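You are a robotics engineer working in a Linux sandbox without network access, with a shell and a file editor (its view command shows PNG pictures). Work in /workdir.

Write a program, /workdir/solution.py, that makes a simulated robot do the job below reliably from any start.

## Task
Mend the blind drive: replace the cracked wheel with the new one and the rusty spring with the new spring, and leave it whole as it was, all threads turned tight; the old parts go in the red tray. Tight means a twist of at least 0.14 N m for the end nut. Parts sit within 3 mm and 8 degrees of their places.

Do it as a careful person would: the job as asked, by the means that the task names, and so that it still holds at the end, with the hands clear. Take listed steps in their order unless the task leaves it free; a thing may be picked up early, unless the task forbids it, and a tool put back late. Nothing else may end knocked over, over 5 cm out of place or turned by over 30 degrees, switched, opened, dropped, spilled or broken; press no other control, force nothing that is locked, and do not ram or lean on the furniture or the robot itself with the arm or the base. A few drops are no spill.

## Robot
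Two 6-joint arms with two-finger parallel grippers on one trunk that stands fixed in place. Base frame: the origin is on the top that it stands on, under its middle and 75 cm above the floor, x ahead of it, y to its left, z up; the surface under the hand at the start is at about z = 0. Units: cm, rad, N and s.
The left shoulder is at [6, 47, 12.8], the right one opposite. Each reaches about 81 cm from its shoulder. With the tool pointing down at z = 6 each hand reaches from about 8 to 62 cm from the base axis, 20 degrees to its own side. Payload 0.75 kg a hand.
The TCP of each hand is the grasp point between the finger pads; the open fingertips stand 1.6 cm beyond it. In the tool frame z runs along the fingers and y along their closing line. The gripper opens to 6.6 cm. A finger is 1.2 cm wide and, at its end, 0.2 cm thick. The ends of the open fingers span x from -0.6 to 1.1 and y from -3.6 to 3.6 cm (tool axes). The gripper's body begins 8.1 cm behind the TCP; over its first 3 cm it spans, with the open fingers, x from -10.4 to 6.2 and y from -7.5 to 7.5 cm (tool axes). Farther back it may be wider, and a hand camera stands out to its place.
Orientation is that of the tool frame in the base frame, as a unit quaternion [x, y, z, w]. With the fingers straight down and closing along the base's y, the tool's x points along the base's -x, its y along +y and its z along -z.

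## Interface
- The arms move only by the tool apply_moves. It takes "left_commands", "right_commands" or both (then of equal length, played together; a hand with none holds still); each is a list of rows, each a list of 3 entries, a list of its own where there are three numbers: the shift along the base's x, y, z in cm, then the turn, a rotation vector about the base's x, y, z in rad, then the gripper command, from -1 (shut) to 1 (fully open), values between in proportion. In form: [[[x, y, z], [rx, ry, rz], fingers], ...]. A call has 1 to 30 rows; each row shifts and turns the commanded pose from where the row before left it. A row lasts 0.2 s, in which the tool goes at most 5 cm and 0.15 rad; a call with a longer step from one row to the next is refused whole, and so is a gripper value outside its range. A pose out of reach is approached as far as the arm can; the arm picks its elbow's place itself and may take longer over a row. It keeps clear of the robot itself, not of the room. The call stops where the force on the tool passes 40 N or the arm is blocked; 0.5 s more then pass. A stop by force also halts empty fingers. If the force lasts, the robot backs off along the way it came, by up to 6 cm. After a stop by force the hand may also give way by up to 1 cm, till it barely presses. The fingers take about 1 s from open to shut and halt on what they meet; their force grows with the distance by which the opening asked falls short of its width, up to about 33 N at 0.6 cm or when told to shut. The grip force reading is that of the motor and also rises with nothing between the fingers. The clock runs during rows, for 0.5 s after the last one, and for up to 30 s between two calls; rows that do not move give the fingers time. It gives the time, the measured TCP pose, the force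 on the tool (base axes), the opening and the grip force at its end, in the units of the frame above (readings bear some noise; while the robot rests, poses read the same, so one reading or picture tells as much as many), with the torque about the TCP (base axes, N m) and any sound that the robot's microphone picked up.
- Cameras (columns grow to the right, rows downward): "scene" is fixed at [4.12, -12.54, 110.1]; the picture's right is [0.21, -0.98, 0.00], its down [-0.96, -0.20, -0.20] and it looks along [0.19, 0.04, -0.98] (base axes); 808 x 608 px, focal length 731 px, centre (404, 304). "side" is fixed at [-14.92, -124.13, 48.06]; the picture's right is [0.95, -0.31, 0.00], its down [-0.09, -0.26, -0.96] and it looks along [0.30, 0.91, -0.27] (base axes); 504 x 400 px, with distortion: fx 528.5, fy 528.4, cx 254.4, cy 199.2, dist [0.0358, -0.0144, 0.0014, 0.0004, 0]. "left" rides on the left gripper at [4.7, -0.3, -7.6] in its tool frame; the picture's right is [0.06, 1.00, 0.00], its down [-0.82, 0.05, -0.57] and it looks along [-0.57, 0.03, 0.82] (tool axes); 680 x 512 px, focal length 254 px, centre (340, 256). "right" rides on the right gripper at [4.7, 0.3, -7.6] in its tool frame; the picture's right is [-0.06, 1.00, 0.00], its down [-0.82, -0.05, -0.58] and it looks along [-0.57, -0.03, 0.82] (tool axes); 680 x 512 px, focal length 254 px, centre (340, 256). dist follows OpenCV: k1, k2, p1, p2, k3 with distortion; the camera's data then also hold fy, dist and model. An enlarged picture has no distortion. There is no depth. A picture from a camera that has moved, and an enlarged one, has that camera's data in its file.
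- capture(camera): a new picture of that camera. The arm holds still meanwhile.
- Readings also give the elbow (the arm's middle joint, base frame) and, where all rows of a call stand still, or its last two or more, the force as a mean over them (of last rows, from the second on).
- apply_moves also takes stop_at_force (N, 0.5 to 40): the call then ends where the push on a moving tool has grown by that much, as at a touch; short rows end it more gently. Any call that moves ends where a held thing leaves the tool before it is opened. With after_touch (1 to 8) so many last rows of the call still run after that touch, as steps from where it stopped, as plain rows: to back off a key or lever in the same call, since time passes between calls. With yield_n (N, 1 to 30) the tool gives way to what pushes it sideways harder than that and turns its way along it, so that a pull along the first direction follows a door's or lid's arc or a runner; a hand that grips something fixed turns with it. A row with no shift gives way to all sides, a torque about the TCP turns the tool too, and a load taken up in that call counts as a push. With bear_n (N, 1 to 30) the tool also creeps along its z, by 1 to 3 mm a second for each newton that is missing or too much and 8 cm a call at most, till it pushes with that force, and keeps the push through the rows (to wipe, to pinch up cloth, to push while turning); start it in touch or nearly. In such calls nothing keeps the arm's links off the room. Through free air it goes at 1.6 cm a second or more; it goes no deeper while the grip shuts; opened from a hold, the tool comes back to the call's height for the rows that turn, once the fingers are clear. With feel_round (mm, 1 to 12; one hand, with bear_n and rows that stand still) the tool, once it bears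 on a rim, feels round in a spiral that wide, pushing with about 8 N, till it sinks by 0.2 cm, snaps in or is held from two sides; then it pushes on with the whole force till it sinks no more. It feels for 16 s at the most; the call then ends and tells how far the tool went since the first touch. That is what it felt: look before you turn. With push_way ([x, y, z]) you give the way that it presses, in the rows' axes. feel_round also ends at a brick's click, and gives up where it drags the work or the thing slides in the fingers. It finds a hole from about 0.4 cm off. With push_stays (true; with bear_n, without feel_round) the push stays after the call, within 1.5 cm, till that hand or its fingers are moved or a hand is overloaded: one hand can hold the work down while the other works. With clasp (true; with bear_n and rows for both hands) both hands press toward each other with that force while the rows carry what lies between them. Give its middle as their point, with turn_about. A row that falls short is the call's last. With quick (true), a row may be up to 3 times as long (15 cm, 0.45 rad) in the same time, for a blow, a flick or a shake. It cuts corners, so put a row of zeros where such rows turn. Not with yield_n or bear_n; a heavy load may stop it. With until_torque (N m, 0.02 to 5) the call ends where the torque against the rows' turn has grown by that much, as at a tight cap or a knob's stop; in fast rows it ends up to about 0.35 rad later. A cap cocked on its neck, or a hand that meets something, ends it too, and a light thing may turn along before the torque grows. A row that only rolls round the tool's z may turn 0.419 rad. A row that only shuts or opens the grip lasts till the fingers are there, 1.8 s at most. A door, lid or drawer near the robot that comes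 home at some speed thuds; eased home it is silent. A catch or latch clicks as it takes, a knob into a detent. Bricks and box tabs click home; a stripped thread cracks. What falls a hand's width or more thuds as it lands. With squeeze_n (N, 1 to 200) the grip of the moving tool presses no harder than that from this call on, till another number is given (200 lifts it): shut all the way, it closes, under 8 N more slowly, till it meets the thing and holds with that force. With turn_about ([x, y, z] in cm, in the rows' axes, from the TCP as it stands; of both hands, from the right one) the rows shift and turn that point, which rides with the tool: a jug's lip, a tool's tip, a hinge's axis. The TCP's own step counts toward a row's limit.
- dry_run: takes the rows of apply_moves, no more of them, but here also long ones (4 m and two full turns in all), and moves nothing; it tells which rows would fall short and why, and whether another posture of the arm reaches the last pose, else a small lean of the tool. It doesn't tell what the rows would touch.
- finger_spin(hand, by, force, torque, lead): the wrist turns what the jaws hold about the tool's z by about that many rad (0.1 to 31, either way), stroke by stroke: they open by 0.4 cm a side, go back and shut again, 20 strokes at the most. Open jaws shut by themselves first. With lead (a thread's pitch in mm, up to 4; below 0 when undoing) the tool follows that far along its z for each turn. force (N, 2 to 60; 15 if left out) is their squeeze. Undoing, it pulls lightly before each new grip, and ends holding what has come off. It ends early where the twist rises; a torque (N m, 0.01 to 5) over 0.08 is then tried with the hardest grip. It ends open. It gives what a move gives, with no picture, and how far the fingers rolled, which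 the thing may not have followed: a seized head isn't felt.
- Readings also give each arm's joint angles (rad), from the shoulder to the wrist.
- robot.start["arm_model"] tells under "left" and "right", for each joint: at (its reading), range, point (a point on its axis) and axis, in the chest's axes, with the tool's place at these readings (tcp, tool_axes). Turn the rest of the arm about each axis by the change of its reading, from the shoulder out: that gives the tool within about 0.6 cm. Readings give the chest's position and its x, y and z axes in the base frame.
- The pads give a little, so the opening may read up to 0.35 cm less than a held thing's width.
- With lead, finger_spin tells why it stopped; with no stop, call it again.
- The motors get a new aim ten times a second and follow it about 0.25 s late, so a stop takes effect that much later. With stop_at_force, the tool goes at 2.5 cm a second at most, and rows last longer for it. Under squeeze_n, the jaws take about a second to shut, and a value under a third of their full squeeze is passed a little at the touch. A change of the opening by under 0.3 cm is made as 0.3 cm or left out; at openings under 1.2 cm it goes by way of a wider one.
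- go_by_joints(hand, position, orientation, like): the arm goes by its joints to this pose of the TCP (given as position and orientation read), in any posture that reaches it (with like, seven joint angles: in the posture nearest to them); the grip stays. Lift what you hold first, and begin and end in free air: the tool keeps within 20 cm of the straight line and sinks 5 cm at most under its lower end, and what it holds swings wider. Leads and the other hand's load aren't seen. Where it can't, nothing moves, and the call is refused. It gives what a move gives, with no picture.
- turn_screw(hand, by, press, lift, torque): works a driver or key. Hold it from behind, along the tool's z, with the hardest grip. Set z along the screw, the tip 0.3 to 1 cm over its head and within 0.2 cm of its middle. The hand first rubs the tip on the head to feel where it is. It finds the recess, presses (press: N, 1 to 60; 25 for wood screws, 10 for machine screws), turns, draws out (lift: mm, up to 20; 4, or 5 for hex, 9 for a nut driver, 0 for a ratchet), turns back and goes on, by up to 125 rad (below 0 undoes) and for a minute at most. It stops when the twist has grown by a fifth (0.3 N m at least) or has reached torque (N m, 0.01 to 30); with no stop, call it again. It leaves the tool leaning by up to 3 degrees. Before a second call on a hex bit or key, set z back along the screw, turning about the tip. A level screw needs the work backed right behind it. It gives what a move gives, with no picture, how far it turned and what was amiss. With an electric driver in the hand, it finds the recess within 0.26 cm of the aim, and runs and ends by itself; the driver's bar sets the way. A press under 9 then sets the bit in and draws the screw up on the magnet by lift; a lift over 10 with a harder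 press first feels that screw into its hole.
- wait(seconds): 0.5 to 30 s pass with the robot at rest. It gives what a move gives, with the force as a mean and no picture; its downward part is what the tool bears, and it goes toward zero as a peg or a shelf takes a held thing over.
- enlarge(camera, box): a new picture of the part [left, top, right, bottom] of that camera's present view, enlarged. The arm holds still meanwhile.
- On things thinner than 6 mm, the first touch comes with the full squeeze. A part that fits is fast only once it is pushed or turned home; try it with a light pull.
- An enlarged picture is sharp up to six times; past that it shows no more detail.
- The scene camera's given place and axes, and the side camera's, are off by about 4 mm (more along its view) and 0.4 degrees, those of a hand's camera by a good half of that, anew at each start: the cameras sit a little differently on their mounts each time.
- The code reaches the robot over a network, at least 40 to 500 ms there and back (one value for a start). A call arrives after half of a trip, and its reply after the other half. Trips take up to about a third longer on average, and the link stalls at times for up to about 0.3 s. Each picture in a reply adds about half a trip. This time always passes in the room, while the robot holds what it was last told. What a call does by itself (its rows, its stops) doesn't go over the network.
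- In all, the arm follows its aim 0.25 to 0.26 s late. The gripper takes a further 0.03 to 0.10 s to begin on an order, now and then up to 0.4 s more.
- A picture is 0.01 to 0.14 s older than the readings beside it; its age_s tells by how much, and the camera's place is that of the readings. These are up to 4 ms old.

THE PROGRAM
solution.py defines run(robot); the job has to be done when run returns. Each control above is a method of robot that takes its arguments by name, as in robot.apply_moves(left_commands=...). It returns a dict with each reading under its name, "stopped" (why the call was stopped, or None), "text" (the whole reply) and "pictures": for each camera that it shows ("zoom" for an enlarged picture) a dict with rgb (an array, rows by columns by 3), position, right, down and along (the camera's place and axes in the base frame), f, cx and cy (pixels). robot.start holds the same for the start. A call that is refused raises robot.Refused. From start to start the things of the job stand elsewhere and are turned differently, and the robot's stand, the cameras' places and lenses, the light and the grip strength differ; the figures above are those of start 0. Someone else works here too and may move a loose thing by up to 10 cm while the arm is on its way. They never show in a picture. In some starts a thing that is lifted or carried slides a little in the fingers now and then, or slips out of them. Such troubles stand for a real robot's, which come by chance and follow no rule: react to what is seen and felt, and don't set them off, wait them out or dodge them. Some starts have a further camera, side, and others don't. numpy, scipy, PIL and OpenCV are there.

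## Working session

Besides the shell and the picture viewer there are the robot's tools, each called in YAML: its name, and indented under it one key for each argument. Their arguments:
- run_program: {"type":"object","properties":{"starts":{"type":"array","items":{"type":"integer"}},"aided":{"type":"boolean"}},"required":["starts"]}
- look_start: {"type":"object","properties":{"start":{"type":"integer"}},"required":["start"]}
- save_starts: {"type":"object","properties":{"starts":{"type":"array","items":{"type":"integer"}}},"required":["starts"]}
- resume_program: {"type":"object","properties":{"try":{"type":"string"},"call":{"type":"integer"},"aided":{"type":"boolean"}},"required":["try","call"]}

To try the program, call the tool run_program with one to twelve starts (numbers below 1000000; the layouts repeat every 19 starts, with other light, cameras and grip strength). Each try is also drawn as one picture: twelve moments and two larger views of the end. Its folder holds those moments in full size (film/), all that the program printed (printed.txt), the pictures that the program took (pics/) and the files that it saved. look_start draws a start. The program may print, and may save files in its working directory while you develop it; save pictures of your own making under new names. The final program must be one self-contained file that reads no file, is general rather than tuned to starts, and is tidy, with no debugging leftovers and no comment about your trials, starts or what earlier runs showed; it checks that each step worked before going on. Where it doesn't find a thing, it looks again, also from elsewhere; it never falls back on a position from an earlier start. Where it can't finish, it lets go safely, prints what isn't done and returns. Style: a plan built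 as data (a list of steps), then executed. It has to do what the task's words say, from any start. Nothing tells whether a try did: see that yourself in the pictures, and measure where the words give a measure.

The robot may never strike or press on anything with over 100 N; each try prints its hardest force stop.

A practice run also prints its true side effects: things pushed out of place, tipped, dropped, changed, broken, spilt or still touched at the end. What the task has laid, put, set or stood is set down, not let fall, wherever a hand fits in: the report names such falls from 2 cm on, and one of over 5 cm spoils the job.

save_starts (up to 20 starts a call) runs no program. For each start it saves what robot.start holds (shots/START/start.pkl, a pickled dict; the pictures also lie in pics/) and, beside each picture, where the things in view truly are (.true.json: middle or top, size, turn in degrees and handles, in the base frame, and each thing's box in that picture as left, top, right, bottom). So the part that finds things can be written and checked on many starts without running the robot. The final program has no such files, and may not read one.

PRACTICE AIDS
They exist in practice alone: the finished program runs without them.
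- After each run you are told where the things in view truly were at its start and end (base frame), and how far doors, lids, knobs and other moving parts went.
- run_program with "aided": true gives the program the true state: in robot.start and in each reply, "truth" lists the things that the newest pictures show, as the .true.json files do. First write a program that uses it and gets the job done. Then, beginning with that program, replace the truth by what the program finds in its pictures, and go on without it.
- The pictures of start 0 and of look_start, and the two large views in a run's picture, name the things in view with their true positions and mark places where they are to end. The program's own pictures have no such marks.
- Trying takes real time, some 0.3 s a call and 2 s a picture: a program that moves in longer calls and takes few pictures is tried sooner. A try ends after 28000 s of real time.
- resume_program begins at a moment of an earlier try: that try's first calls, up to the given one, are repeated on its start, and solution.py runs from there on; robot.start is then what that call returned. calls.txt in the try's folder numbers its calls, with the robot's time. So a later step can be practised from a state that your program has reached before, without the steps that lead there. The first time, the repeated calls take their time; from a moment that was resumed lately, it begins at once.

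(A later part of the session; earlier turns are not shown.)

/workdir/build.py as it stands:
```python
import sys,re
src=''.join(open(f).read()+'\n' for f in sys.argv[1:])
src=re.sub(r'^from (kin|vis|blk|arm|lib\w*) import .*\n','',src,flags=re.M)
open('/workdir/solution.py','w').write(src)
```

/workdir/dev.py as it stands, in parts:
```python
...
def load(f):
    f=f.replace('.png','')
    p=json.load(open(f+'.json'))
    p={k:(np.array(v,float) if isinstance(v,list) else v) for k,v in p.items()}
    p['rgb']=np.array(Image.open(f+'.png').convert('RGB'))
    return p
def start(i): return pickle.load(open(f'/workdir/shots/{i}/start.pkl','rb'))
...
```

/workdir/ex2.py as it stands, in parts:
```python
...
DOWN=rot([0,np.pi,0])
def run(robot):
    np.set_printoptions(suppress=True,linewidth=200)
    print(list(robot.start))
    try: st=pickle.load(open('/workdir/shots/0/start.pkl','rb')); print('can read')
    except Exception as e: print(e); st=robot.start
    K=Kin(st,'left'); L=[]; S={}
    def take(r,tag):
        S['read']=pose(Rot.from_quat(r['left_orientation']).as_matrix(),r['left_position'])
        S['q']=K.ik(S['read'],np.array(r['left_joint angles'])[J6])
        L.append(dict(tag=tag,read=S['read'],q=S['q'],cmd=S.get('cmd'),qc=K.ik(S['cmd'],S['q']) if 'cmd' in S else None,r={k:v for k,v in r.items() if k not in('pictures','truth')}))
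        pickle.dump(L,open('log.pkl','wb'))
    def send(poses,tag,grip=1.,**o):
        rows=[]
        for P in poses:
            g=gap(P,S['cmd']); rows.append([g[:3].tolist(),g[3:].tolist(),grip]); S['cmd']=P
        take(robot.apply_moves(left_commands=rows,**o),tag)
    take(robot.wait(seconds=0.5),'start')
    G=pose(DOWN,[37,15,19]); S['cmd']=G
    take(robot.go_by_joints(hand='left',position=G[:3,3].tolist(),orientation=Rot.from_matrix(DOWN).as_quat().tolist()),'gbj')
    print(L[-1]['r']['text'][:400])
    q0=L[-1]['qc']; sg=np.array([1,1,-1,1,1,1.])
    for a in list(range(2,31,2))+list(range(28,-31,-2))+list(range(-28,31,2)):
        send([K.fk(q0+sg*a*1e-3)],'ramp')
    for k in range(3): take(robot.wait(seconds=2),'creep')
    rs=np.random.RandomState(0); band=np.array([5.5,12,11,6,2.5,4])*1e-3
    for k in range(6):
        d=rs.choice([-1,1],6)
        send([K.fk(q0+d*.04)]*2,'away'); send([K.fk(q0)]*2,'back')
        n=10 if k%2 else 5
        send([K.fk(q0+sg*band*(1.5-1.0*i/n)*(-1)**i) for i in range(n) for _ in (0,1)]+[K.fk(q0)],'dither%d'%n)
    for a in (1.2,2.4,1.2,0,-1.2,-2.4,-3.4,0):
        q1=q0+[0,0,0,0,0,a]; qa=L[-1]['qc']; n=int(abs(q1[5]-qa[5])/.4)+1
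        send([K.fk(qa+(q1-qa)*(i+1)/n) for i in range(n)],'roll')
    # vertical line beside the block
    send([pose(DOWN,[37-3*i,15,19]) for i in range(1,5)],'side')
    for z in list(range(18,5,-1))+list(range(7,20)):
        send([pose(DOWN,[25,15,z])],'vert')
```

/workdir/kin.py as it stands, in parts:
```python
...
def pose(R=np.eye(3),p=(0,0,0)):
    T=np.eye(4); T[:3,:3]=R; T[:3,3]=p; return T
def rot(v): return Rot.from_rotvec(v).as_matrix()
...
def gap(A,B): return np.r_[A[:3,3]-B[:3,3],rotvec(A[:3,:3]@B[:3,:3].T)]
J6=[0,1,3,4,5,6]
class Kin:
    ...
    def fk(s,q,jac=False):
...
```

```bash
cd /workdir && cat > tmp/p1.py <<'E'
import pickle,numpy as np,sys,cv2
sys.path.insert(0,'/workdir')
from kin import *
L=pickle.load(open(sys.argv[1],'rb'))
np.set_printoptions(suppress=True,linewidth=200,precision=1,floatmode='fixed')
K=Kin(pickle.load(open('shots/0/start.pkl','rb')),'left')
q0=L[1]['qc']
for l in L[1:]:
    qj=np.array(l['r']['left_joint angles'])[J6]
    print(' '.join('%5.1f'%v for v in np.r_[(l['qc']-q0)[0]*1e3,(qj-q0)*1e3]),'|',' '.join('%5.1f'%v for v in gap(l['read'],K.fk(qj))*[10,10,10,1e3,1e3,1e3]),'|',l['r']['left_wrist_force'],l['r']['left_elbow'])
E
python3 tmp/p1.py runs/005_start0/log.pkl
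```

```text
  0.0  -7.0   4.2  22.0   2.4  -8.3  -6.4 |  -0.1   0.4  -0.3   0.9   1.7   1.2 | [-3.9, 3.6, -2.1] [16.3, 36.52, 39.59]
  2.0  -5.0   6.2  18.0   2.4  -1.3  -1.4 |  -0.5  -0.2  -0.4   1.3   2.3   0.2 | [-4.3, 4.1, -2.5] [16.3, 36.52, 39.59]
  4.0  -2.0   8.2  17.0   2.4   0.7   0.6 |  -0.1  -0.0   0.2  -0.9   0.2   1.2 | [-2.1, 2.7, -1.1] [16.3, 36.4, 39.6]
  6.0  -0.0  10.2  17.0   4.4   2.7   4.6 |  -0.1  -0.3   0.1   1.5   0.1  -0.9 | [-3.8, 4.5, -1.2] [16.31, 36.3, 39.5]
  8.0   4.0  13.2  13.0   4.4   4.7   7.6 |   0.5   0.1  -0.6   0.7  -0.6   0.1 | [-3.7, 5.1, -2.3] [16.4, 36.18, 39.5]
 10.0   4.0  15.2  13.0   4.4   4.7   7.6 |   0.3  -0.2   0.4  -0.7  -1.9   0.1 | [-3.6, 4.0, -1.9] [16.4, 36.18, 39.5]
 12.0   5.0  20.2   6.0  11.4  12.7   9.6 |  -0.0  -0.1  -0.1  -0.3   0.9  -1.0 | [-3.9, 3.7, -2.4] [16.5, 36.1, 39.4]
 14.0   5.0  22.2   3.0  11.4  14.7   9.6 |  -0.6  -0.4   0.1  -1.0   0.2  -1.0 | [-2.9, 3.2, -1.0] [16.49, 35.98, 39.42]
 16.0  12.0  24.2   1.0  11.4  14.7   9.6 |   0.0  -0.0  -0.2  -1.1   0.3   0.0 | [-3.2, 5.2, -1.1] [16.48, 35.89, 39.31]
 18.0  14.0  24.2  -1.0  11.4  14.7  11.6 |  -0.4  -0.5  -0.4   0.2   1.7  -2.0 | [-2.5, 1.9, -1.5] [16.41, 35.89, 39.29]
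 20.0  16.0  27.2  -2.0  20.4  21.7  11.6 |   0.3   0.3  -0.3  -0.1  -1.0  -0.2 | [-3.8, 4.3, -1.8] [16.5, 35.87, 39.28]
 22.0  16.0  31.2  -6.0  20.4  19.7  11.6 |  -0.1   0.4  -0.1  -0.6   2.3   1.8 | [-2.9, 1.9, -0.3] [16.49, 35.8, 39.2]
 24.0  21.0  31.2  -6.0  20.4  19.7  18.6 |  -0.2  -0.2  -0.0  -1.0   2.5  -0.2 | [-2.5, 2.8, -0.9] [16.5, 35.7, 39.19]
 26.0  25.0  32.2  -6.0  22.4  21.7  21.6 |   0.4   0.1  -0.0   0.1  -3.0   2.7 | [-3.0, 4.0, -1.8] [16.5, 35.7, 39.19]
 28.0  25.0  34.2  -8.0  22.4  23.7  23.6 |   0.2   0.0   0.1   0.5  -0.3   0.7 | [-2.0, 2.7, -0.8] [16.5, 35.6, 39.21]
 30.0  25.0  41.2 -15.0  30.4  32.7  25.6 |   0.2   0.4   0.0  -0.8  -2.2  -1.3 | [-3.3, 3.6, -2.3] [16.6, 35.51, 39.11]
 28.0  25.0  41.2 -16.0  30.4  25.7  25.6 |   0.3  -0.2   0.0  -0.8  -0.9   0.6 | [-1.2, 1.2, 0.0] [16.6, 35.51, 39.11]
 26.0  25.0  41.2 -16.0  30.4  25.7  25.6 |   0.3  -0.1   0.0   1.2  -0.9   0.6 | [-1.8, 2.8, -1.2] [16.6, 35.51, 39.11]
 24.0  25.0  41.2 -16.0  27.4  25.7  25.6 |   0.2   0.0  -0.2  -0.9  -0.7   0.7 | [-1.3, 1.2, -0.9] [16.6, 35.51, 39.11]
 22.0  25.0  41.2 -16.0  25.4  25.7  25.6 |  -0.1  -0.1  -0.2  -2.2   0.8   0.8 | [1.0, 1.5, -0.3] [16.6, 35.51, 39.11]
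 20.0  25.0  41.2 -15.0  23.4  16.7  23.6 |  -0.2   0.2  -0.2   0.4   1.7   2.7 | [2.6, -3.1, 0.9] [16.6, 35.51, 39.11]
 18.0  25.0  41.2 -15.0  22.4  19.7  23.6 |   0.4   0.4  -0.4   1.5   2.4   0.7 | [1.5, -2.4, 1.1] [16.6, 35.51, 39.11]
 16.0  21.0  41.2 -13.0  22.4  12.7  18.6 |   0.1   0.4   0.1   1.4   1.7   1.6 | [3.4, -3.4, 1.5] [16.71, 35.5, 39.11]
 14.0  18.0  41.2 -11.0  22.4  14.7  14.6 |   0.1  -0.3   0.3  -1.4  -1.1   0.6 | [2.3, -3.7, 1.2] [16.69, 35.6, 39.12]
 12.0  16.0  39.2  -6.0  15.4   7.7  12.6 |  -0.1   0.1  -0.2   0.8   0.8  -1.3 | [4.0, -5.6, 0.9] [16.69, 35.6, 39.12]
 10.0  14.0  38.2  -4.0  15.4   5.7   9.6 |  -0.2   0.0  -0.4   1.6   1.4  -0.3 | [5.0, -4.3, 1.5] [16.69, 35.6, 39.12]
  8.0  12.0  36.2  -2.0  15.4   5.7   7.6 |   0.1  -0.1  -0.1   1.7  -0.7  -0.3 | [3.6, -5.2, 0.3] [16.69, 35.69, 39.1]
  6.0  12.0  34.2  -1.0   8.4   5.7   5.6 |   0.3   0.0  -0.1  -0.4   1.1   0.0 | [3.8, -3.7, 0.8] [16.69, 35.7, 39.2]
  4.0  11.0  34.2  -1.0   8.4   5.7   4.6 |   0.3  -0.1  -0.1  -0.3  -0.9  -0.0 | [3.7, -4.5, 1.2] [16.7, 35.8, 39.2]
  2.0   7.0  34.2  -1.0   2.4   4.7   2.6 |  -0.1  -0.2  -0.1  -1.7   0.0  -1.8 | [3.8, -4.9, 1.7] [16.7, 35.8, 39.2]
  0.0   7.0  32.2  -1.0   1.4   2.7   2.6 |  -0.1   0.2  -0.9   0.5   1.5  -1.7 | [3.8, -3.9, 0.9] [16.7, 35.8, 39.2]
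 -2.0   4.0  31.2   1.0   1.4   2.7   0.6 |  -0.2   0.0   0.3  -0.1  -1.3   1.2 | [4.1, -3.3, 0.5] [16.7, 35.9, 39.18]
 -4.0   4.0  27.2   6.0  -3.6  -1.3   0.6 |   0.1   0.2   0.2   0.6   0.4   1.5 | [3.6, -4.8, 1.9] [16.6, 35.99, 39.29]
 -6.0   2.0  25.2   8.0  -3.6  -1.3  -1.4 |   0.5   0.2   0.2   0.6   0.4  -0.5 | [3.4, -5.3, 1.4] [16.6, 35.99, 39.29]
 -8.0  -0.0  24.2   8.0  -3.6  -1.3  -2.4 |   0.2  -0.1  -0.3   1.3   1.1  -1.5 | [2.6, -3.8, 0.0] [16.59, 36.11, 39.31]
-10.0  -3.0  20.2  12.0  -5.6 -11.3  -6.4 |  -0.1  -0.0   0.2  -0.8  -0.6  -0.4 | [4.1, -5.2, 1.6] [16.5, 36.22, 39.38]
-12.0  -9.0  17.2  15.0  -5.6 -13.3 -13.4 |   0.1   0.0  -0.2   0.7   0.7   0.6 | [4.3, -5.6, 1.0] [16.59, 36.31, 39.41]
-14.0 -10.0  17.2  17.0  -5.6 -13.3 -15.4 |   0.6   0.1   0.3  -0.7  -0.8   1.6 | [3.4, -4.1, 2.1] [16.59, 36.31, 39.41]
-16.0 -12.0  13.2  17.0 -10.6 -15.3 -16.4 |  -0.1  -0.3  -0.4   2.0   1.0  -3.2 | [4.0, -4.8, 2.1] [16.51, 36.41, 39.52]
-18.0 -14.0  13.2  18.0 -12.6 -18.3 -20.4 |  -0.3   0.2   0.1   2.0   1.8  -1.1 | [3.3, -4.0, 1.5] [16.51, 36.41, 39.52]
-20.0 -14.0  10.2  24.0 -16.6 -22.3 -20.4 |  -0.2   0.1   0.5  -0.1  -0.7  -0.8 | [3.9, -5.1, 1.7] [16.51, 36.5, 39.58]
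-22.0 -19.0   8.2  25.0 -16.6 -20.3 -20.4 |  -0.2  -0.4  -0.1  -0.8   0.5   0.1 | [2.3, -3.3, 0.1] [16.51, 36.6, 39.59]
-24.0 -19.0   8.2  25.0 -21.6 -20.3 -22.4 |  -0.1   0.0  -0.1  -0.4   0.0   0.4 | [2.8, -4.0, 0.2] [16.51, 36.6, 39.59]
-26.0 -21.0   8.2  25.0 -21.6 -20.3 -23.4 |   0.3   0.3  -0.0  -0.4  -0.0  -0.6 | [1.3, -3.3, -0.4] [16.51, 36.6, 39.59]
-28.0 -23.0   8.2  25.0 -21.6 -20.3 -25.4 |   0.0   0.1   0.2  -0.4  -0.1  -0.6 | [3.2, -2.8, 0.6] [16.51, 36.6, 39.59]
-30.0 -26.0  -0.8  32.0 -23.6 -29.3 -30.4 |  -0.3  -0.3   0.3  -0.2   1.1  -0.4 | [3.6, -4.6, 1.7] [16.39, 36.78, 39.71]
-28.0 -26.0  -2.8  32.0 -23.6 -29.3 -30.4 |  -0.3  -0.2  -0.7   1.2   2.5  -0.4 | [3.8, -3.8, 0.7] [16.39, 36.78, 39.71]
-26.0 -26.0  -2.8  32.0 -23.6 -29.3 -30.4 |  -0.4  -0.1  -0.6   1.2   2.5  -0.4 | [1.9, -2.7, -0.5] [16.39, 36.78, 39.71]
-24.0 -26.0  -2.8  32.0 -23.6 -29.3 -29.4 |  -0.3  -0.2  -0.5   1.3   0.5  -1.4 | [3.7, -3.4, 1.0] [16.39, 36.78, 39.71]
-22.0 -26.0  -2.8  34.0 -21.6 -16.3 -22.4 |   0.3  -0.3  -0.1   0.2  -1.5  -0.7 | [-1.0, 1.2, -1.8] [16.39, 36.78, 39.71]
-20.0 -24.0  -2.8  32.0 -21.6 -18.3 -22.4 |  -0.0   0.2  -0.5   1.0   1.4   1.4 | [1.2, 0.7, 0.3] [16.39, 36.78, 39.71]
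-18.0 -21.0  -2.8  32.0 -21.6 -18.3 -18.4 |   0.2   0.2  -0.3   1.0   1.5   0.4 | [-0.2, 0.5, -1.2] [16.29, 36.8, 39.7]
-16.0 -21.0  -2.8  32.0 -16.6 -15.3 -18.4 |  -0.4   0.2  -0.3   0.5   1.8   0.1 | [-3.5, 2.5, -1.8] [16.29, 36.8, 39.7]
-14.0 -19.0  -2.8  32.0 -16.6 -15.3 -16.4 |  -0.1  -0.1  -0.2   0.5   1.9   0.1 | [-2.3, 2.8, -2.0] [16.29, 36.8, 39.7]
-12.0 -17.0  -2.8  31.0 -16.6 -16.3 -13.4 |  -0.2   0.1  -0.2   1.9   1.3  -0.9 | [-2.3, 2.7, -0.6] [16.29, 36.8, 39.7]
-10.0 -17.0  -2.8  31.0  -9.6 -16.3 -13.4 |  -0.0  -0.2  -0.3   0.8   0.4   0.7 | [-0.8, 1.6, 0.1] [16.3, 36.69, 39.71]
 -8.0 -16.0  -2.8  29.0  -7.6  -8.3  -9.4 |  -0.1  -0.5  -0.3  -0.0   0.8  -0.4 | [-4.6, 4.0, -2.2] [16.3, 36.69, 39.71]
 -6.0 -12.0  -0.8  25.0  -7.6  -8.3  -8.4 |   0.2   0.4  -0.4   1.4   2.2   2.6 | [-3.1, 3.1, -1.4] [16.3, 36.69, 39.71]
 -4.0 -10.0  -0.8  24.0  -7.6  -8.3  -4.4 |   0.2   0.1  -0.4   2.1   3.0   0.6 | [-3.2, 4.9, -2.3] [16.3, 36.6, 39.7]
 -2.0  -7.0   3.2  22.0  -5.6  -2.3  -4.4 |   0.0   0.1   0.2  -0.2  -2.1   1.5 | [-3.9, 4.2, -2.5] [16.3, 36.6, 39.7]
  0.0  -5.0   8.2  17.0  -3.6   0.7  -1.4 |   0.0  -0.3  -0.0   1.0  -1.5   0.4 | [-3.8, 4.8, -2.2] [16.4, 36.39, 39.61]
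  2.0  -2.0  10.2  15.0  -3.6   2.7   2.6 |  -0.3  -0.3   0.6  -0.5  -0.8  -0.6 | [-2.2, 2.6, -0.4] [16.31, 36.41, 39.58]
  4.0  -2.0  10.2  15.0   1.4   0.7   2.6 |  -0.1  -0.5   0.2  -1.6  -1.0  -0.7 | [-3.6, 2.9, -1.6] [16.31, 36.41, 39.58]
  6.0  -0.0  11.2  15.0   2.4   2.7   4.6 |   0.3   0.0  -0.3  -1.1   0.2  -0.8 | [-2.7, 3.1, -1.2] [16.41, 36.28, 39.5]
  8.0   5.0  13.2  13.0   2.4   2.7   7.6 |   0.3   0.2  -0.2   2.8   0.3   1.2 | [-3.1, 3.9, -1.3] [16.31, 36.19, 39.49]
 10.0   5.0  22.2   1.0   9.4  16.7   9.6 |   0.1  -0.0   0.4  -2.4  -0.4  -0.9 | [-3.7, 3.0, -1.9] [16.49, 36.08, 39.39]
 12.0   5.0  22.2  -1.0   9.4  16.7   9.6 |  -0.3  -0.2  -0.3  -0.9   3.0  -0.9 | [-3.1, 4.2, -1.8] [16.49, 35.98, 39.41]
 14.0   9.0  22.2  -1.0   9.4  16.7  12.6 |   0.2  -0.2  -0.5   1.0   1.1   0.1 | [-2.1, 3.2, -0.1] [16.49, 35.98, 39.41]
 16.0  12.0  24.2  -1.0   9.4  16.7  16.6 |   0.0  -0.4   0.5  -0.6  -0.2  -0.9 | [-2.4, 3.3, -0.8] [16.41, 36.0, 39.29]
 18.0  14.0  25.2  -2.0   9.4  16.7  18.6 |  -0.0   0.1  -0.1  -0.7   1.8   1.1 | [-3.7, 4.0, -1.8] [16.51, 35.89, 39.3]
 20.0  16.0  31.2  -9.0  18.4  25.7  19.6 |   0.5   0.1   0.1  -0.4  -0.2  -0.1 | [-3.2, 4.4, -2.5] [16.6, 35.8, 39.21]
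 22.0  18.0  32.2  -9.0  18.4  25.7  19.6 |   0.9   0.2   0.2  -1.2  -0.8  -0.1 | [-2.7, 3.5, -0.7] [16.61, 35.71, 39.2]
 24.0  21.0  32.2 -11.0  18.4  25.7  19.6 |   0.3  -0.1  -0.3  -1.8   0.6   1.0 | [-2.6, 1.5, -2.0] [16.49, 35.7, 39.19]
 26.0  21.0  32.2 -11.0  23.4  21.7  19.6 |   0.1   0.3  -0.5   0.6   1.6   2.8 | [-0.9, 1.7, -0.7] [16.49, 35.7, 39.19]
 28.0  23.0  32.2 -11.0  23.4  21.7  23.6 |   0.2  -0.0  -0.4   0.4   1.7   0.8 | [-1.4, 1.9, -0.8] [16.49, 35.7, 39.19]
 30.0  23.0  34.2 -11.0  30.4  25.7  25.6 |  -0.0  -0.4  -0.2  -1.4   0.5  -1.3 | [-2.9, 3.2, -1.3] [16.51, 35.61, 39.19]
 30.0  25.0  36.2 -13.0  32.4  25.7  25.6 |   0.6   0.6   0.1  -0.0  -1.0   0.6 | [-2.7, 3.6, -1.4] [16.51, 35.61, 39.19]
 30.0  25.0  36.2 -13.0  32.4  25.7  25.6 |   0.5   0.4   0.0  -0.0  -1.0   0.6 | [-1.3, 1.4, 0.3] [16.51, 35.59, 39.1]
 30.0  25.0  36.2 -13.0  32.4  25.7  25.6 |   0.5   0.2  -0.4  -0.0  -1.0   0.6 | [-1.2, 1.6, 0.8] [16.51, 35.59, 39.1]
```

```bash
cd /workdir && cat > tmp/p2.py <<'E'
import pickle,numpy as np,sys,cv2
sys.path.insert(0,'/workdir')
from kin import *
L=pickle.load(open(sys.argv[1],'rb'))
C=L[1]['cmd']
f=lambda a:' '.join('%5.1f'%v for v in a)
for l in L[1:62]:
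    print(f(gap(l['cmd'],C)*[10,10,10,1e3,1e3,1e3]),'|',f(gap(l['read'],C)*[10,10,10,1e3,1e3,1e3]),l['r']['left_orientation'])
E
python3 tmp/p2.py runs/005_start0/log.pkl
```

```text
  0.0   0.0   0.0   0.0   0.0   0.0 |  -0.1   4.2  -8.7  12.0  16.0   2.0 [-0.001, 1.0, 0.006, -0.008]
 -0.8  -1.0  -0.3   0.1   2.8   0.0 |  -1.4   3.3  -8.5  16.0  20.0   4.0 [-0.002, 1.0, 0.008, -0.01]
 -1.7  -2.0  -0.6   0.1   5.7   0.1 |  -2.1   2.6  -8.5  16.0  20.0   4.0 [-0.002, 1.0, 0.008, -0.01]
 -2.5  -3.0  -0.9   0.2   8.5   0.1 |  -3.2   1.6  -9.5  20.0  24.0   4.0 [-0.002, 1.0, 0.01, -0.012]
 -3.3  -4.0  -1.2   0.3  11.3   0.2 |  -3.4   0.4 -10.3  20.0  24.0   4.0 [-0.002, 1.0, 0.01, -0.012]
 -4.2  -5.0  -1.4   0.4  14.1   0.2 |  -3.6   0.0 -10.2  20.0  24.0   4.0 [-0.002, 1.0, 0.01, -0.012]
 -5.0  -5.9  -1.7   0.5  17.0   0.2 |  -5.1  -1.3 -10.8  20.0  36.0   4.0 [-0.002, 1.0, 0.01, -0.018]
 -5.9  -6.9  -2.0   0.6  19.8   0.2 |  -5.4  -1.8 -10.6  20.0  36.0   4.0 [-0.002, 1.0, 0.01, -0.018]
 -6.7  -7.9  -2.3   0.7  22.6   0.2 |  -6.7  -4.0 -11.2  20.0  36.0  -2.0 [0.001, 1.0, 0.01, -0.018]
 -7.6  -8.9  -2.6   0.9  25.4   0.3 |  -7.5  -5.4 -10.8  20.0  36.0  -4.0 [0.002, 1.0, 0.01, -0.018]
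 -8.5  -9.8  -2.9   1.0  28.3   0.3 |  -9.4  -5.7 -11.6  20.0  46.0  -4.0 [0.002, 1.0, 0.01, -0.023]
 -9.3 -10.8  -3.2   1.2  31.1   0.3 |  -8.8  -6.6 -12.1  18.0  48.0  -2.0 [0.001, 1.0, 0.009, -0.024]
-10.2 -11.8  -3.5   1.4  33.9   0.3 | -10.6  -8.7 -12.0  18.0  48.0  -2.0 [0.001, 1.0, 0.009, -0.024]
-11.1 -12.8  -3.7   1.6  36.7   0.3 | -11.8  -9.6 -12.4  20.0  46.0   0.0 [0.0, 1.0, 0.01, -0.023]
-11.9 -13.7  -4.0   1.8  39.6   0.3 | -11.9  -9.8 -12.6  22.0  50.0   0.0 [0.0, 1.0, 0.011, -0.025]
-12.8 -14.7  -4.3   2.0  42.4   0.3 | -13.1 -10.6 -13.6  22.0  60.0   0.0 [0.0, 0.999, 0.011, -0.03]
-11.9 -13.7  -4.0   1.8  39.6   0.3 | -11.9 -12.3 -13.4  16.0  56.0   2.0 [-0.001, 1.0, 0.008, -0.028]
-11.1 -12.8  -3.7   1.6  36.7   0.3 | -11.9 -12.2 -13.4  18.0  56.0   2.0 [-0.001, 1.0, 0.009, -0.028]
-10.2 -11.8  -3.5   1.4  33.9   0.3 | -11.6 -11.7 -13.6  18.0  54.0   2.0 [-0.001, 1.0, 0.009, -0.027]
 -9.3 -10.8  -3.2   1.2  31.1   0.3 | -11.6 -11.6 -13.6  18.0  54.0   2.0 [-0.001, 1.0, 0.009, -0.027]
 -8.5  -9.8  -2.9   1.0  28.3   0.3 | -10.3 -12.1 -14.0  16.0  48.0   2.0 [-0.001, 1.0, 0.008, -0.024]
 -7.6  -8.9  -2.6   0.9  25.4   0.3 | -10.0 -11.4 -14.2  20.0  50.0   0.0 [0.0, 1.0, 0.01, -0.025]
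 -6.7  -7.9  -2.3   0.7  22.6   0.2 |  -8.3 -10.9 -14.4  16.0  46.0   0.0 [0.0, 1.0, 0.008, -0.023]
 -5.9  -6.9  -2.0   0.6  19.8   0.2 |  -7.8 -10.1 -14.7  16.0  46.0  -2.0 [0.001, 1.0, 0.008, -0.023]
 -5.0  -5.9  -1.7   0.5  17.0   0.2 |  -6.2  -8.3 -15.9  20.0  40.0  -4.0 [0.002, 1.0, 0.01, -0.02]
 -4.2  -5.0  -1.4   0.4  14.1   0.2 |  -5.7  -7.7 -16.2  20.0  40.0  -4.0 [0.002, 1.0, 0.01, -0.02]
 -3.3  -4.0  -1.2   0.3  11.3   0.2 |  -5.1  -6.8 -15.6  20.0  38.0  -4.0 [0.002, 1.0, 0.01, -0.019]
 -2.5  -3.0  -0.9   0.2   8.5   0.1 |  -4.1  -5.5 -15.0  22.0  34.0  -6.0 [0.003, 1.0, 0.011, -0.017]
 -1.7  -2.0  -0.6   0.1   5.7   0.1 |  -3.8  -5.3 -15.0  22.0  32.0  -6.0 [0.003, 1.0, 0.011, -0.016]
 -0.8  -1.0  -0.3   0.1   2.8   0.0 |  -1.9  -3.5 -15.0  24.0  28.0  -6.0 [0.003, 1.0, 0.012, -0.014]
 -0.0   0.0  -0.0   0.0   0.0  -0.0 |  -1.5  -3.2 -15.0  24.0  26.0  -6.0 [0.003, 1.0, 0.012, -0.013]
  0.8   1.0   0.3  -0.0  -2.8  -0.0 |  -1.0  -2.1 -13.9  24.0  24.0  -2.0 [0.001, 1.0, 0.012, -0.012]
  1.7   2.0   0.6  -0.1  -5.7  -0.1 |  -0.3  -0.9 -13.7  26.0  20.0  -2.0 [0.001, 1.0, 0.013, -0.01]
  2.5   3.0   0.9  -0.1  -8.5  -0.2 |   0.4   0.1 -13.4  26.0  20.0  -4.0 [0.002, 1.0, 0.013, -0.01]
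  3.3   4.0   1.2  -0.1 -11.3  -0.2 |   0.7   0.5 -13.4  26.0  20.0  -4.0 [0.002, 1.0, 0.013, -0.01]
  4.1   5.0   1.5  -0.1 -14.1  -0.3 |   2.3   1.1 -12.4  18.0  10.0  -4.0 [0.002, 1.0, 0.009, -0.005]
  4.9   6.0   1.8  -0.1 -17.0  -0.4 |   4.1   3.3 -12.4  18.0  10.0  -4.0 [0.002, 1.0, 0.009, -0.005]
  5.7   7.0   2.1  -0.0 -19.8  -0.4 |   4.6   4.0 -12.4  18.0  10.0  -4.0 [0.002, 1.0, 0.009, -0.005]
  6.5   8.1   2.3  -0.0 -22.6  -0.5 |   5.4   4.8 -11.4  20.0   4.0  -8.0 [0.004, 1.0, 0.01, -0.002]
  7.3   9.1   2.6   0.0 -25.4  -0.6 |   6.4   5.9 -11.2  20.0   2.0  -8.0 [0.004, 1.0, 0.01, -0.001]
  8.1  10.1   2.9   0.1 -28.3  -0.7 |   6.6   6.9 -11.2  20.0  -4.0  -8.0 [0.004, 1.0, 0.01, 0.002]
  8.9  11.1   3.2   0.2 -31.1  -0.8 |   7.6   8.5 -11.2  20.0  -2.0  -2.0 [0.001, 1.0, 0.01, 0.001]
  9.7  12.1   3.5   0.3 -33.9  -0.8 |   8.4   9.6 -11.2  24.0  -6.0  -4.0 [0.002, 1.0, 0.012, 0.003]
 10.5  13.2   3.8   0.3 -36.8  -0.9 |   9.4  10.5 -11.1  24.0  -6.0  -4.0 [0.002, 1.0, 0.012, 0.003]
 11.3  14.2   4.1   0.5 -39.6  -1.0 |   9.8  10.9 -10.9  24.0  -6.0  -4.0 [0.002, 1.0, 0.012, 0.003]
 12.1  15.2   4.4   0.6 -42.4  -1.2 |  10.5  11.9  -8.9  18.0 -14.0  -6.0 [0.003, 1.0, 0.009, 0.007]
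 11.3  14.2   4.1   0.5 -39.6  -1.0 |  10.5  12.1  -9.0  18.0 -14.0  -6.0 [0.003, 1.0, 0.009, 0.007]
 10.5  13.2   3.8   0.3 -36.8  -0.9 |  10.4  12.2  -8.9  18.0 -14.0  -6.0 [0.003, 1.0, 0.009, 0.007]
  9.7  12.1   3.5   0.3 -33.9  -0.8 |  10.5  12.1  -8.8  18.0 -16.0  -6.0 [0.003, 1.0, 0.009, 0.008]
  8.9  11.1   3.2   0.2 -31.1  -0.8 |   8.6  13.8  -9.0  26.0  -6.0   2.0 [-0.001, 1.0, 0.013, 0.003]
  8.1  10.1   2.9   0.1 -28.3  -0.7 |   8.3  13.1  -8.8  24.0  -6.0   2.0 [-0.001, 1.0, 0.012, 0.003]
  7.3   9.1   2.6   0.0 -25.4  -0.6 |   7.6  12.1  -8.6  24.0  -6.0   2.0 [-0.001, 1.0, 0.012, 0.003]
  6.5   8.1   2.3  -0.0 -22.6  -0.5 |   5.9  11.9  -8.6  22.0   0.0   2.0 [-0.001, 1.0, 0.011, 0.0]
  5.7   7.0   2.1  -0.0 -19.8  -0.4 |   5.5  10.9  -8.5  22.0   0.0   2.0 [-0.001, 1.0, 0.011, 0.0]
  4.9   6.0   1.8  -0.1 -17.0  -0.4 |   5.1  10.2  -8.2  22.0  -2.0   2.0 [-0.001, 1.0, 0.011, 0.001]
  4.1   5.0   1.5  -0.1 -14.1  -0.3 |   4.3   8.9  -8.3  16.0   2.0   4.0 [-0.002, 1.0, 0.008, -0.001]
  3.3   4.0   1.2  -0.1 -11.3  -0.2 |   2.8   8.8  -7.7  18.0   8.0   6.0 [-0.003, 1.0, 0.009, -0.004]
  2.5   3.0   0.9  -0.1  -8.5  -0.2 |   2.5   7.8  -7.5  18.0   8.0   6.0 [-0.003, 1.0, 0.009, -0.004]
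  1.7   2.0   0.6  -0.1  -5.7  -0.1 |   2.1   6.7  -7.2  18.0   8.0   6.0 [-0.003, 1.0, 0.009, -0.004]
  0.8   1.0   0.3  -0.0  -2.8  -0.0 |   0.3   5.9  -7.8  20.0  10.0   4.0 [-0.002, 1.0, 0.01, -0.005]
 -0.0   0.0  -0.0   0.0   0.0  -0.0 |  -0.1   4.1  -8.7  22.0  14.0   4.0 [-0.002, 1.0, 0.011, -0.007]
```

```bash
cd /workdir && python3 - <<'E'
s=open('ex2.py').read()
a=s.index("    for a in list(range(2,31,2))"); b=s.index("    rs=np.random")
s=s[:a]+"""    e6=np.array([0,0,0,0,0,1.])
    for k,a in enumerate(list(range(2,31,2))+list(range(28,-11,-2))+list(range(-8,21,2))):
        send([K.fk(q0+sg*a*1e-3+e6*0.03*(-1)**k)],'ramp')
"""+s[b:]
s=s.replace("send([K.fk(q0+d*.04)]*2,'away'); send([K.fk(q0)]*2,'back')","send([K.fk(q0+d*.02),K.fk(q0+d*.04),K.fk(q0+d*.04)],'away'); send([K.fk(q0+d*.02),K.fk(q0),K.fk(q0)],'back')").replace("[5.5,12,11,6,2.5,4]","[4.7,11,7,3,1,2.5]").replace("send([K.fk(q0+sg*band*(1.5-1.0*i/n)*(-1)**i) for i in range(n) for _ in (0,1)]+[K.fk(q0)]","send([K.fk(q0+(sg*band*(1.5-1.0*i/n)+e6*.04*(j-.5))*(-1)**i) for i in range(n) for j in (0,1)]+[K.fk(q0+e6*.05),K.fk(q0)]").replace("/.4)+1","/.14)+1")
s=s.replace("send([pose(DOWN,[25,15,z])],'vert')","send([pose(DOWN,[25,15,z])],'vert')\n    for z in list(range(18,5,-1))+list(range(7,20)):\n        send([pose(DOWN@rot([0,0,.03*(-1)**z]),[25,15,z])],'vertroll')")
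s=s.replace("    print(list(robot.start))\n","").replace("    print(L[-1]['r']['text'][:400])\n","")
open('ex2.py','w').write(s)
E
python3 build.py kin.py ex2.py
```

```text
(no output)
```

resume_program:
  try: "004_start0"
  call: 7

```text
start 0: the program ran to its end; ended at 164 s after 131 calls; force stops 0; side effects: none; picture: runs/006_start0/film.png
truly, at the start (base frame, cm): blind bracket block middle [37.3, 15.5, 5.8], turned -89.0 degrees; chain guard middle [37.3, 15.5, 3.9], turned -89.0 degrees; new wheel middle [13.9, 19.0, 1.8], turned -159.0 degrees; new spring middle [26.2, -0.7, 1.5], turned 13.0 degrees; tube adapter middle [37.3, 15.5, 6.5], turned -89.0 degrees; brass collar middle [37.3, 15.5, 8.8], turned -89.0 degrees; end nut middle [37.3, 15.5, 10.0], turned -89.0 degrees; cracked wheel middle [37.3, 15.5, 4.7], turned -89.0 degrees; red tray top [19.6, -28.3, 1.0], turned -93.0 degrees; square bowl middle [48.3, 55.8, 17.1], turned -68.0 degrees; square bowl middle [54.0, -44.1, 2.2], turned -82.0 degrees; wire rack middle [52.0, 63.8, 8.6], turned -80.0 degrees; square bowl middle [45.4, 68.5, 17.2], turned -86.0 degrees; red tray middle [19.6, -28.3, 1.7], turned -93.0 degrees; square bowl middle [54.8, 69.9, 17.1], turned -71.0 degrees
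truly, at the end (base frame, cm): blind bracket block middle [37.3, 15.5, 5.8], turned -89.0 degrees; chain guard middle [37.3, 15.5, 3.9], turned -89.0 degrees; new wheel middle [13.9, 19.0, 1.8], turned -159.0 degrees; new spring middle [26.2, -0.7, 1.5], turned 13.0 degrees; tube adapter middle [37.3, 15.5, 6.5], turned -89.0 degrees; brass collar middle [37.3, 15.5, 8.8], turned -89.0 degrees; end nut middle [37.3, 15.5, 10.0], turned -89.0 degrees; cracked wheel middle [37.3, 15.5, 4.7], turned -89.0 degrees; red tray top [19.6, -28.3, 1.0], turned -93.0 degrees; square bowl middle [54.0, -44.1, 2.2], turned -82.0 degrees; green work board middle [28.3, -0.7, 0.3], turned -93.0 degrees; red tray middle [19.6, -28.3, 1.7], turned -93.0 degrees; blind drive leaflet middle [57.4, -1.2, 13.3], turned -89.0 degrees
can read
```

```bash
cd /workdir && cat > tmp/p1.py <<'E'
import pickle,numpy as np,sys,cv2
sys.path.insert(0,'/workdir')
from kin import *
L=pickle.load(open(sys.argv[1],'rb'))
f=lambda a:' '.join('%5.1f'%v for v in a)
q0=L[1]['qc']
for l in L[1:]:
    if l['tag']=='away': continue
    print(l['tag'][:8],'%4.0f'%((l['qc']-q0)[0]*1e3),f((l['qc']-l['q'])*1e3),'|',f(gap(l['read'],l['cmd'])[:3]*10))
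E
python3 tmp/p1.py runs/006_start0/log.pkl
```

```text
gbj    0   8.3  -4.7 -22.9  -3.0   7.8   6.4 |   0.1   4.3  -8.9
ramp    2   6.7  -6.7 -17.3  -1.5   0.6   6.8 |  -0.3   4.1  -8.1
ramp    4   5.0  -6.8 -19.3   1.1  -1.1  -2.9 |  -0.9   4.5  -8.7
ramp    6   7.3  -9.2 -16.8  -0.7  -1.8   7.5 |  -0.1   4.6  -9.0
ramp    8   7.5  -8.1 -16.3  -2.1   2.8  -4.1 |   0.4   3.8  -8.4
ramp   10   7.8  -6.7 -17.7  -1.0   2.3   8.2 |   0.4   4.4  -8.3
ramp   12   4.2 -11.6 -14.0   3.0  -1.9  -5.5 |  -0.1   3.6  -9.3
ramp   14   6.1  -9.0 -15.8  -1.6  -0.1   8.6 |  -0.2   3.7  -8.7
ramp   16   7.6 -10.2 -13.7  -2.9   2.0   0.1 |   0.7   3.3  -8.6
ramp   18   6.1  -8.9 -15.7  -0.7   3.8   6.7 |   0.5   3.3  -8.6
ramp   20   5.8  -7.3 -16.5  -0.6   1.8  -3.6 |  -0.0   3.6  -8.1
ramp   22   7.5  -5.2 -19.0  -2.4   4.9  12.1 |   0.2   3.9  -7.9
ramp   24   4.1  -8.2 -17.3   0.1   2.1  -9.2 |  -0.5   3.3  -8.7
ramp   26   4.1  -8.5 -18.0   0.7   2.8   4.7 |  -0.4   3.4  -9.1
ramp   28   5.9 -10.1 -15.7  -1.8   0.9  -5.4 |  -0.1   3.4  -9.1
ramp   30   7.2  -9.3 -16.7  -2.5   2.4  11.9 |   0.3   3.7  -9.0
ramp   28   3.0 -12.5 -11.7   0.7  -3.4 -12.4 |  -0.6   2.8  -9.0
ramp   26   0.4 -12.3 -12.4  -0.8   2.7   3.0 |  -0.9   1.1  -9.2
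ramp   24  -1.5 -14.8  -9.8   0.2   6.9  -6.9 |  -0.4  -0.5  -9.5
ramp   22  -2.3 -17.2  -8.5  -2.7   6.5  10.4 |  -0.9  -1.4 -10.2
ramp   20  -5.4 -18.6  -7.5  -1.1   1.4  -8.8 |  -2.1  -1.6 -10.5
ramp   18  -6.5 -21.8  -7.7   1.5   0.2   8.0 |  -2.2  -1.4 -12.0
ramp   16  -7.9 -23.2  -6.6   2.1  -0.6  -9.4 |  -2.5  -1.9 -12.3
ramp   14  -5.7 -25.2  -4.4  -0.6   3.2   6.8 |  -1.2  -2.6 -12.6
ramp   12  -5.6 -26.4  -5.6  -1.5   3.3  -9.1 |  -1.5  -2.6 -13.5
ramp   10  -2.6 -28.0  -5.8  -4.2   3.4  12.0 |  -0.8  -2.0 -14.3
ramp    8  -5.0 -30.3  -3.2  -3.8  -0.8  -0.6 |  -1.7  -2.6 -14.4
ramp    6  -6.7 -31.3  -2.3   0.2  -1.2   5.5 |  -1.5  -2.7 -14.6
ramp    4  -5.4 -31.5  -0.2  -2.1  -1.0  -9.2 |  -1.0  -3.0 -14.1
ramp    2  -7.1 -29.2  -3.6   0.8   0.9   4.9 |  -1.5  -2.8 -14.1
ramp    0  -6.8 -30.9  -2.5  -0.3  -0.6  -8.8 |  -1.5  -2.9 -14.5
ramp   -2  -7.4 -29.3  -2.5   1.3  -2.8   6.5 |  -1.8  -2.5 -13.8
ramp   -4  -7.3 -30.1  -2.9   0.1  -0.7  -7.4 |  -1.7  -2.9 -14.3
ramp   -6  -8.5 -29.6  -0.6   1.7  -4.2   5.2 |  -2.0  -2.9 -13.4
ramp   -8  -7.4 -28.9  -3.0  -2.3  -1.5  -5.6 |  -2.2  -3.1 -13.8
ramp  -10  -6.3 -29.3  -2.3   0.9  -1.2   7.2 |  -1.2  -2.5 -13.8
ramp   -8  -4.7 -26.9  -4.7   3.4  -1.8  -7.2 |  -0.9  -1.1 -13.4
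ramp   -6  -2.4 -25.1  -6.2   4.8  -0.5   9.1 |  -0.1  -0.1 -13.0
ramp   -4  -0.5 -23.2  -8.3   1.6  -3.6  -8.8 |  -0.8   0.9 -12.8
ramp   -2   1.6 -21.0 -10.0   2.9  -2.2   7.4 |  -0.0   1.9 -12.3
ramp    0   3.4 -17.2 -15.1  -0.1  -1.7  -6.5 |  -0.7   2.9 -12.1
ramp    2   5.1 -16.4 -14.3   2.4  -2.7   5.1 |   0.1   3.8 -11.5
ramp    4   6.7 -15.1  -8.5   1.1  -6.3  -3.2 |   0.8   3.8  -9.2
ramp    6   6.3 -14.3  -5.9   1.1   2.3  10.5 |   2.2   2.1  -8.1
ramp    8   7.1 -10.8 -10.8   3.6   2.8  -4.8 |   2.0   3.5  -8.0
ramp   10   5.7  -9.9 -11.3   3.3   3.1   3.9 |   1.5   3.1  -7.8
ramp   12   5.1  -8.1 -13.0   4.5   0.7  -6.7 |   0.8   3.7  -7.5
ramp   14   5.0  -8.7 -13.8   4.0   0.2   5.3 |   0.6   3.8  -8.0
ramp   16   5.3 -11.0 -10.3   1.2  -2.1  -6.3 |   0.5   3.2  -7.9
ramp   18   4.9 -11.9  -8.1   0.7  -2.2   7.3 |   0.7   2.7  -7.7
ramp   20   5.6 -10.4 -10.7   0.9   3.3  -3.9 |   1.3   2.5  -7.8
back    0   2.5 -29.8  -8.4  -0.8  -9.8  -5.4 |  -0.8   2.2 -15.7
dither5    0  -0.2 -15.9 -11.8  -0.5  -0.5  -4.1 |  -1.3   1.1 -10.6
back   -0  -1.4 -25.6 -19.1  -2.0  -1.9   6.7 |  -2.9   1.5 -17.0
dither10    0   0.7 -17.3 -11.4  -1.9   1.9  -5.3 |  -0.8   0.7 -11.1
back   -0   1.5 -28.3  -2.8   2.5   5.6   1.4 |   2.3  -0.7 -13.5
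dither5    0  -1.5 -18.3  -7.9  -0.6   0.8 -11.5 |  -0.9  -0.2 -10.5
back   -0   3.9 -37.6   7.6  -1.8  -8.2   7.9 |   2.4  -0.5 -14.5
dither10    0   0.1 -20.3  -5.6  -0.6  -5.2  -3.9 |  -0.8   0.7 -10.7
back   -0  -0.5 -34.3  -9.7  -2.2  -5.5   1.6 |  -1.4   0.5 -18.1
dither5    0  -1.3 -21.2  -5.5  -2.0  -0.1 -11.2 |  -0.7  -0.7 -11.1
back    0  -7.6 -12.6 -12.8   5.0  -3.0  -5.8 |  -3.5   0.2  -9.4
dither10    0  -0.7 -20.7  -6.6   2.3   1.8  -6.8 |   0.2  -0.0 -11.2
roll   -0  -0.4 -20.6  -5.8  -3.5   0.3   8.8 |  -0.6  -0.6 -10.9
roll   -0  -0.8 -19.6  -7.0  -0.6  -3.6 144.7 |  -1.1   0.5 -10.8
roll   -0  -1.0 -18.7  -8.1   0.6  -1.1 135.6 |  -0.8   0.4 -10.7
roll   -0  -0.6 -19.8  -5.7   0.1  -4.3 131.5 |  -0.8   0.5 -10.5
roll   -0  -0.9 -20.2  -8.4   1.5   2.1 134.5 |  -0.2   0.1 -11.5
roll   -0  -0.0 -19.3  -9.8  -1.3  -0.6 132.3 |  -1.0   0.6 -11.5
roll   -0   0.5 -19.1  -7.4  -5.7   0.7 128.8 |  -0.9  -0.4 -10.7
roll   -0   0.4 -19.4  -7.4  -0.7  -7.3 148.6 |  -1.3   1.4 -10.8
side  234   8.2 -27.2   1.8  -1.9  -3.1 152.6 |   3.0   0.2  -9.6
vert  234   7.5 -22.5   0.2  -1.5  -3.4 150.0 |   2.4   0.9  -8.3
vert  234   7.0 -15.9  -1.0  -0.6  -3.2 147.1 |   2.0   1.5  -6.2
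vert  234   7.1 -11.0   4.1  -1.2  -8.7 147.4 |   1.9   1.5  -2.9
vert  234   6.6  -4.3   2.3  -0.2  -8.2 146.7 |   1.6   2.0  -0.9
vert  234   5.8  -3.7   0.5  -0.3  -7.0 145.9 |   1.2   2.1  -1.2
vert  234   5.7  -3.8   1.5  -0.3  -7.7 145.8 |   1.2   2.0  -1.0
vert  234   5.4  -4.3   0.3  -0.3  -6.1 145.6 |   1.1   2.0  -1.5
vert  234   5.1  -5.2  -0.6  -0.3  -4.3 145.2 |   1.0   1.9  -2.1
vert  234   5.6  -7.3  -1.0  -0.3  -1.7 145.8 |   1.3   1.8  -3.0
vert  234   4.4  -6.6   0.2  -0.3  -3.7 144.6 |   0.9   1.6  -2.4
vert  234   4.4  -9.2   3.8  -0.3  -4.7 144.6 |   1.3   0.9  -2.4
vert  234   4.5  -6.9   1.8  -0.3  -4.9 144.7 |   1.0   1.5  -2.1
vert  234   4.0  -8.9   5.1  -0.3  -6.3 144.2 |   1.2   0.8  -2.0
vert  234   4.1 -23.4 -12.3  -0.3   1.2 144.4 |  -1.6   5.5 -11.8
vert  234   4.9 -27.9 -16.2  -0.6  -0.4 145.4 |  -2.2   7.0 -14.5
vert  234   4.6 -26.9 -16.9  -0.6  -0.7 145.1 |  -2.2   6.8 -14.4
vert  234   4.8 -28.3 -15.1  -0.6  -1.1 145.3 |  -1.7   6.1 -14.5
vert  234   4.9 -28.2 -15.4  -0.6  -0.9 145.3 |  -1.5   5.8 -14.6
vert  234   5.0 -26.6 -15.5  -0.6  -2.4 145.4 |  -1.4   5.7 -14.1
vert  234   5.8 -27.3 -14.4  -0.6  -2.8 146.2 |  -0.8   5.3 -14.1
vert  234   5.5 -26.7 -15.4  -0.6  -2.4 145.9 |  -0.8   5.1 -14.2
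vert  234   5.4 -27.0 -15.8  -0.6  -1.7 145.8 |  -0.6   4.7 -14.5
vert  234   5.6 -25.2 -15.3  -0.6  -4.0 146.0 |  -0.5   4.7 -13.7
vert  234   5.9 -25.5 -16.2  -0.5  -2.9 146.2 |  -0.2   4.4 -14.1
vert  234   5.8 -26.7 -16.6  -0.5  -1.3 146.1 |   0.1   3.8 -14.7
vert  234   5.7 -27.0 -17.8  -0.5   0.2 146.0 |   0.3   3.4 -15.2
vertroll  234   3.6 -21.9   0.4   3.1  -3.6 131.2 |   1.9   0.6  -8.0
vertroll  234   4.2 -16.2   1.8   1.9  -6.2 142.0 |   1.6   1.1  -5.5
vertroll  234   3.8 -10.4   5.4  -0.6  -7.8 142.2 |   1.2   0.5  -2.3
vertroll  234   3.1  -8.4   6.0   0.8  -9.3 151.0 |   1.1   0.7  -1.4
vertroll  234   3.0  -8.3   5.2  -1.4  -5.3 135.5 |   1.0   0.0  -1.6
vertroll  234   4.5  -6.2   3.2   0.1  -4.3 148.5 |   1.5   0.8  -1.4
vertroll  234   3.5 -12.4  11.0   0.5 -13.1 129.4 |   1.5   0.2  -1.5
vertroll  234   3.5  -6.7   2.9   1.3  -5.1 147.1 |   1.2   1.0  -1.7
vertroll  234   2.3  -8.6   4.7  -0.2  -6.2 132.5 |   0.7   0.4  -1.9
vertroll  234   2.8  -9.3   4.6   3.8  -7.6 137.2 |   1.3   1.2  -2.2
vertroll  234   2.3  -6.1   2.1  -0.2  -6.1 136.5 |   0.3   1.1  -1.7
vertroll  234   2.1  -6.9   2.5   5.8  -6.8 139.4 |   1.1   1.7  -1.9
vertroll  234   1.7  -7.6   5.1  -0.2  -7.6 137.9 |   0.4   0.5  -1.5
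vertroll  234   1.9 -24.0 -12.5   0.4   0.4 149.8 |  -2.3   5.4 -12.1
vertroll  234   3.2 -27.4 -16.9   2.1   3.7 132.3 |  -2.0   6.4 -14.5
vertroll  234   2.8 -32.4 -11.5   3.3  -0.1 137.5 |  -1.3   5.4 -15.0
vertroll  234   2.7 -28.6 -13.6   0.3   0.4 132.8 |  -1.8   5.1 -14.2
vertroll  234   2.7 -29.7 -14.0   2.0   1.4 138.1 |  -1.3   4.9 -14.8
vertroll  234   3.3 -31.3  -8.1  -0.2  -5.1 133.5 |  -1.0   4.0 -13.8
vertroll  234   2.7 -26.4 -15.9  -0.8   0.6 145.1 |  -1.7   4.5 -14.2
vertroll  234   3.7 -25.6 -16.4   1.3  -1.3 125.5 |  -1.1   5.0 -14.1
vertroll  234   2.2 -23.3 -18.4   1.4   3.9 140.0 |  -1.1   4.0 -13.9
vertroll  234   2.5 -26.3 -15.0  -0.2  -3.3 132.7 |  -1.3   3.9 -14.0
vertroll  234   2.7 -25.1 -17.2   2.1   0.1 146.4 |  -0.6   3.8 -14.3
vertroll  234   3.1 -26.4 -13.2   0.9  -6.5 131.1 |  -0.6   3.6 -13.6
vertroll  234   2.9 -22.8 -18.9  -0.1   2.7 151.0 |  -0.5   2.9 -14.0
```

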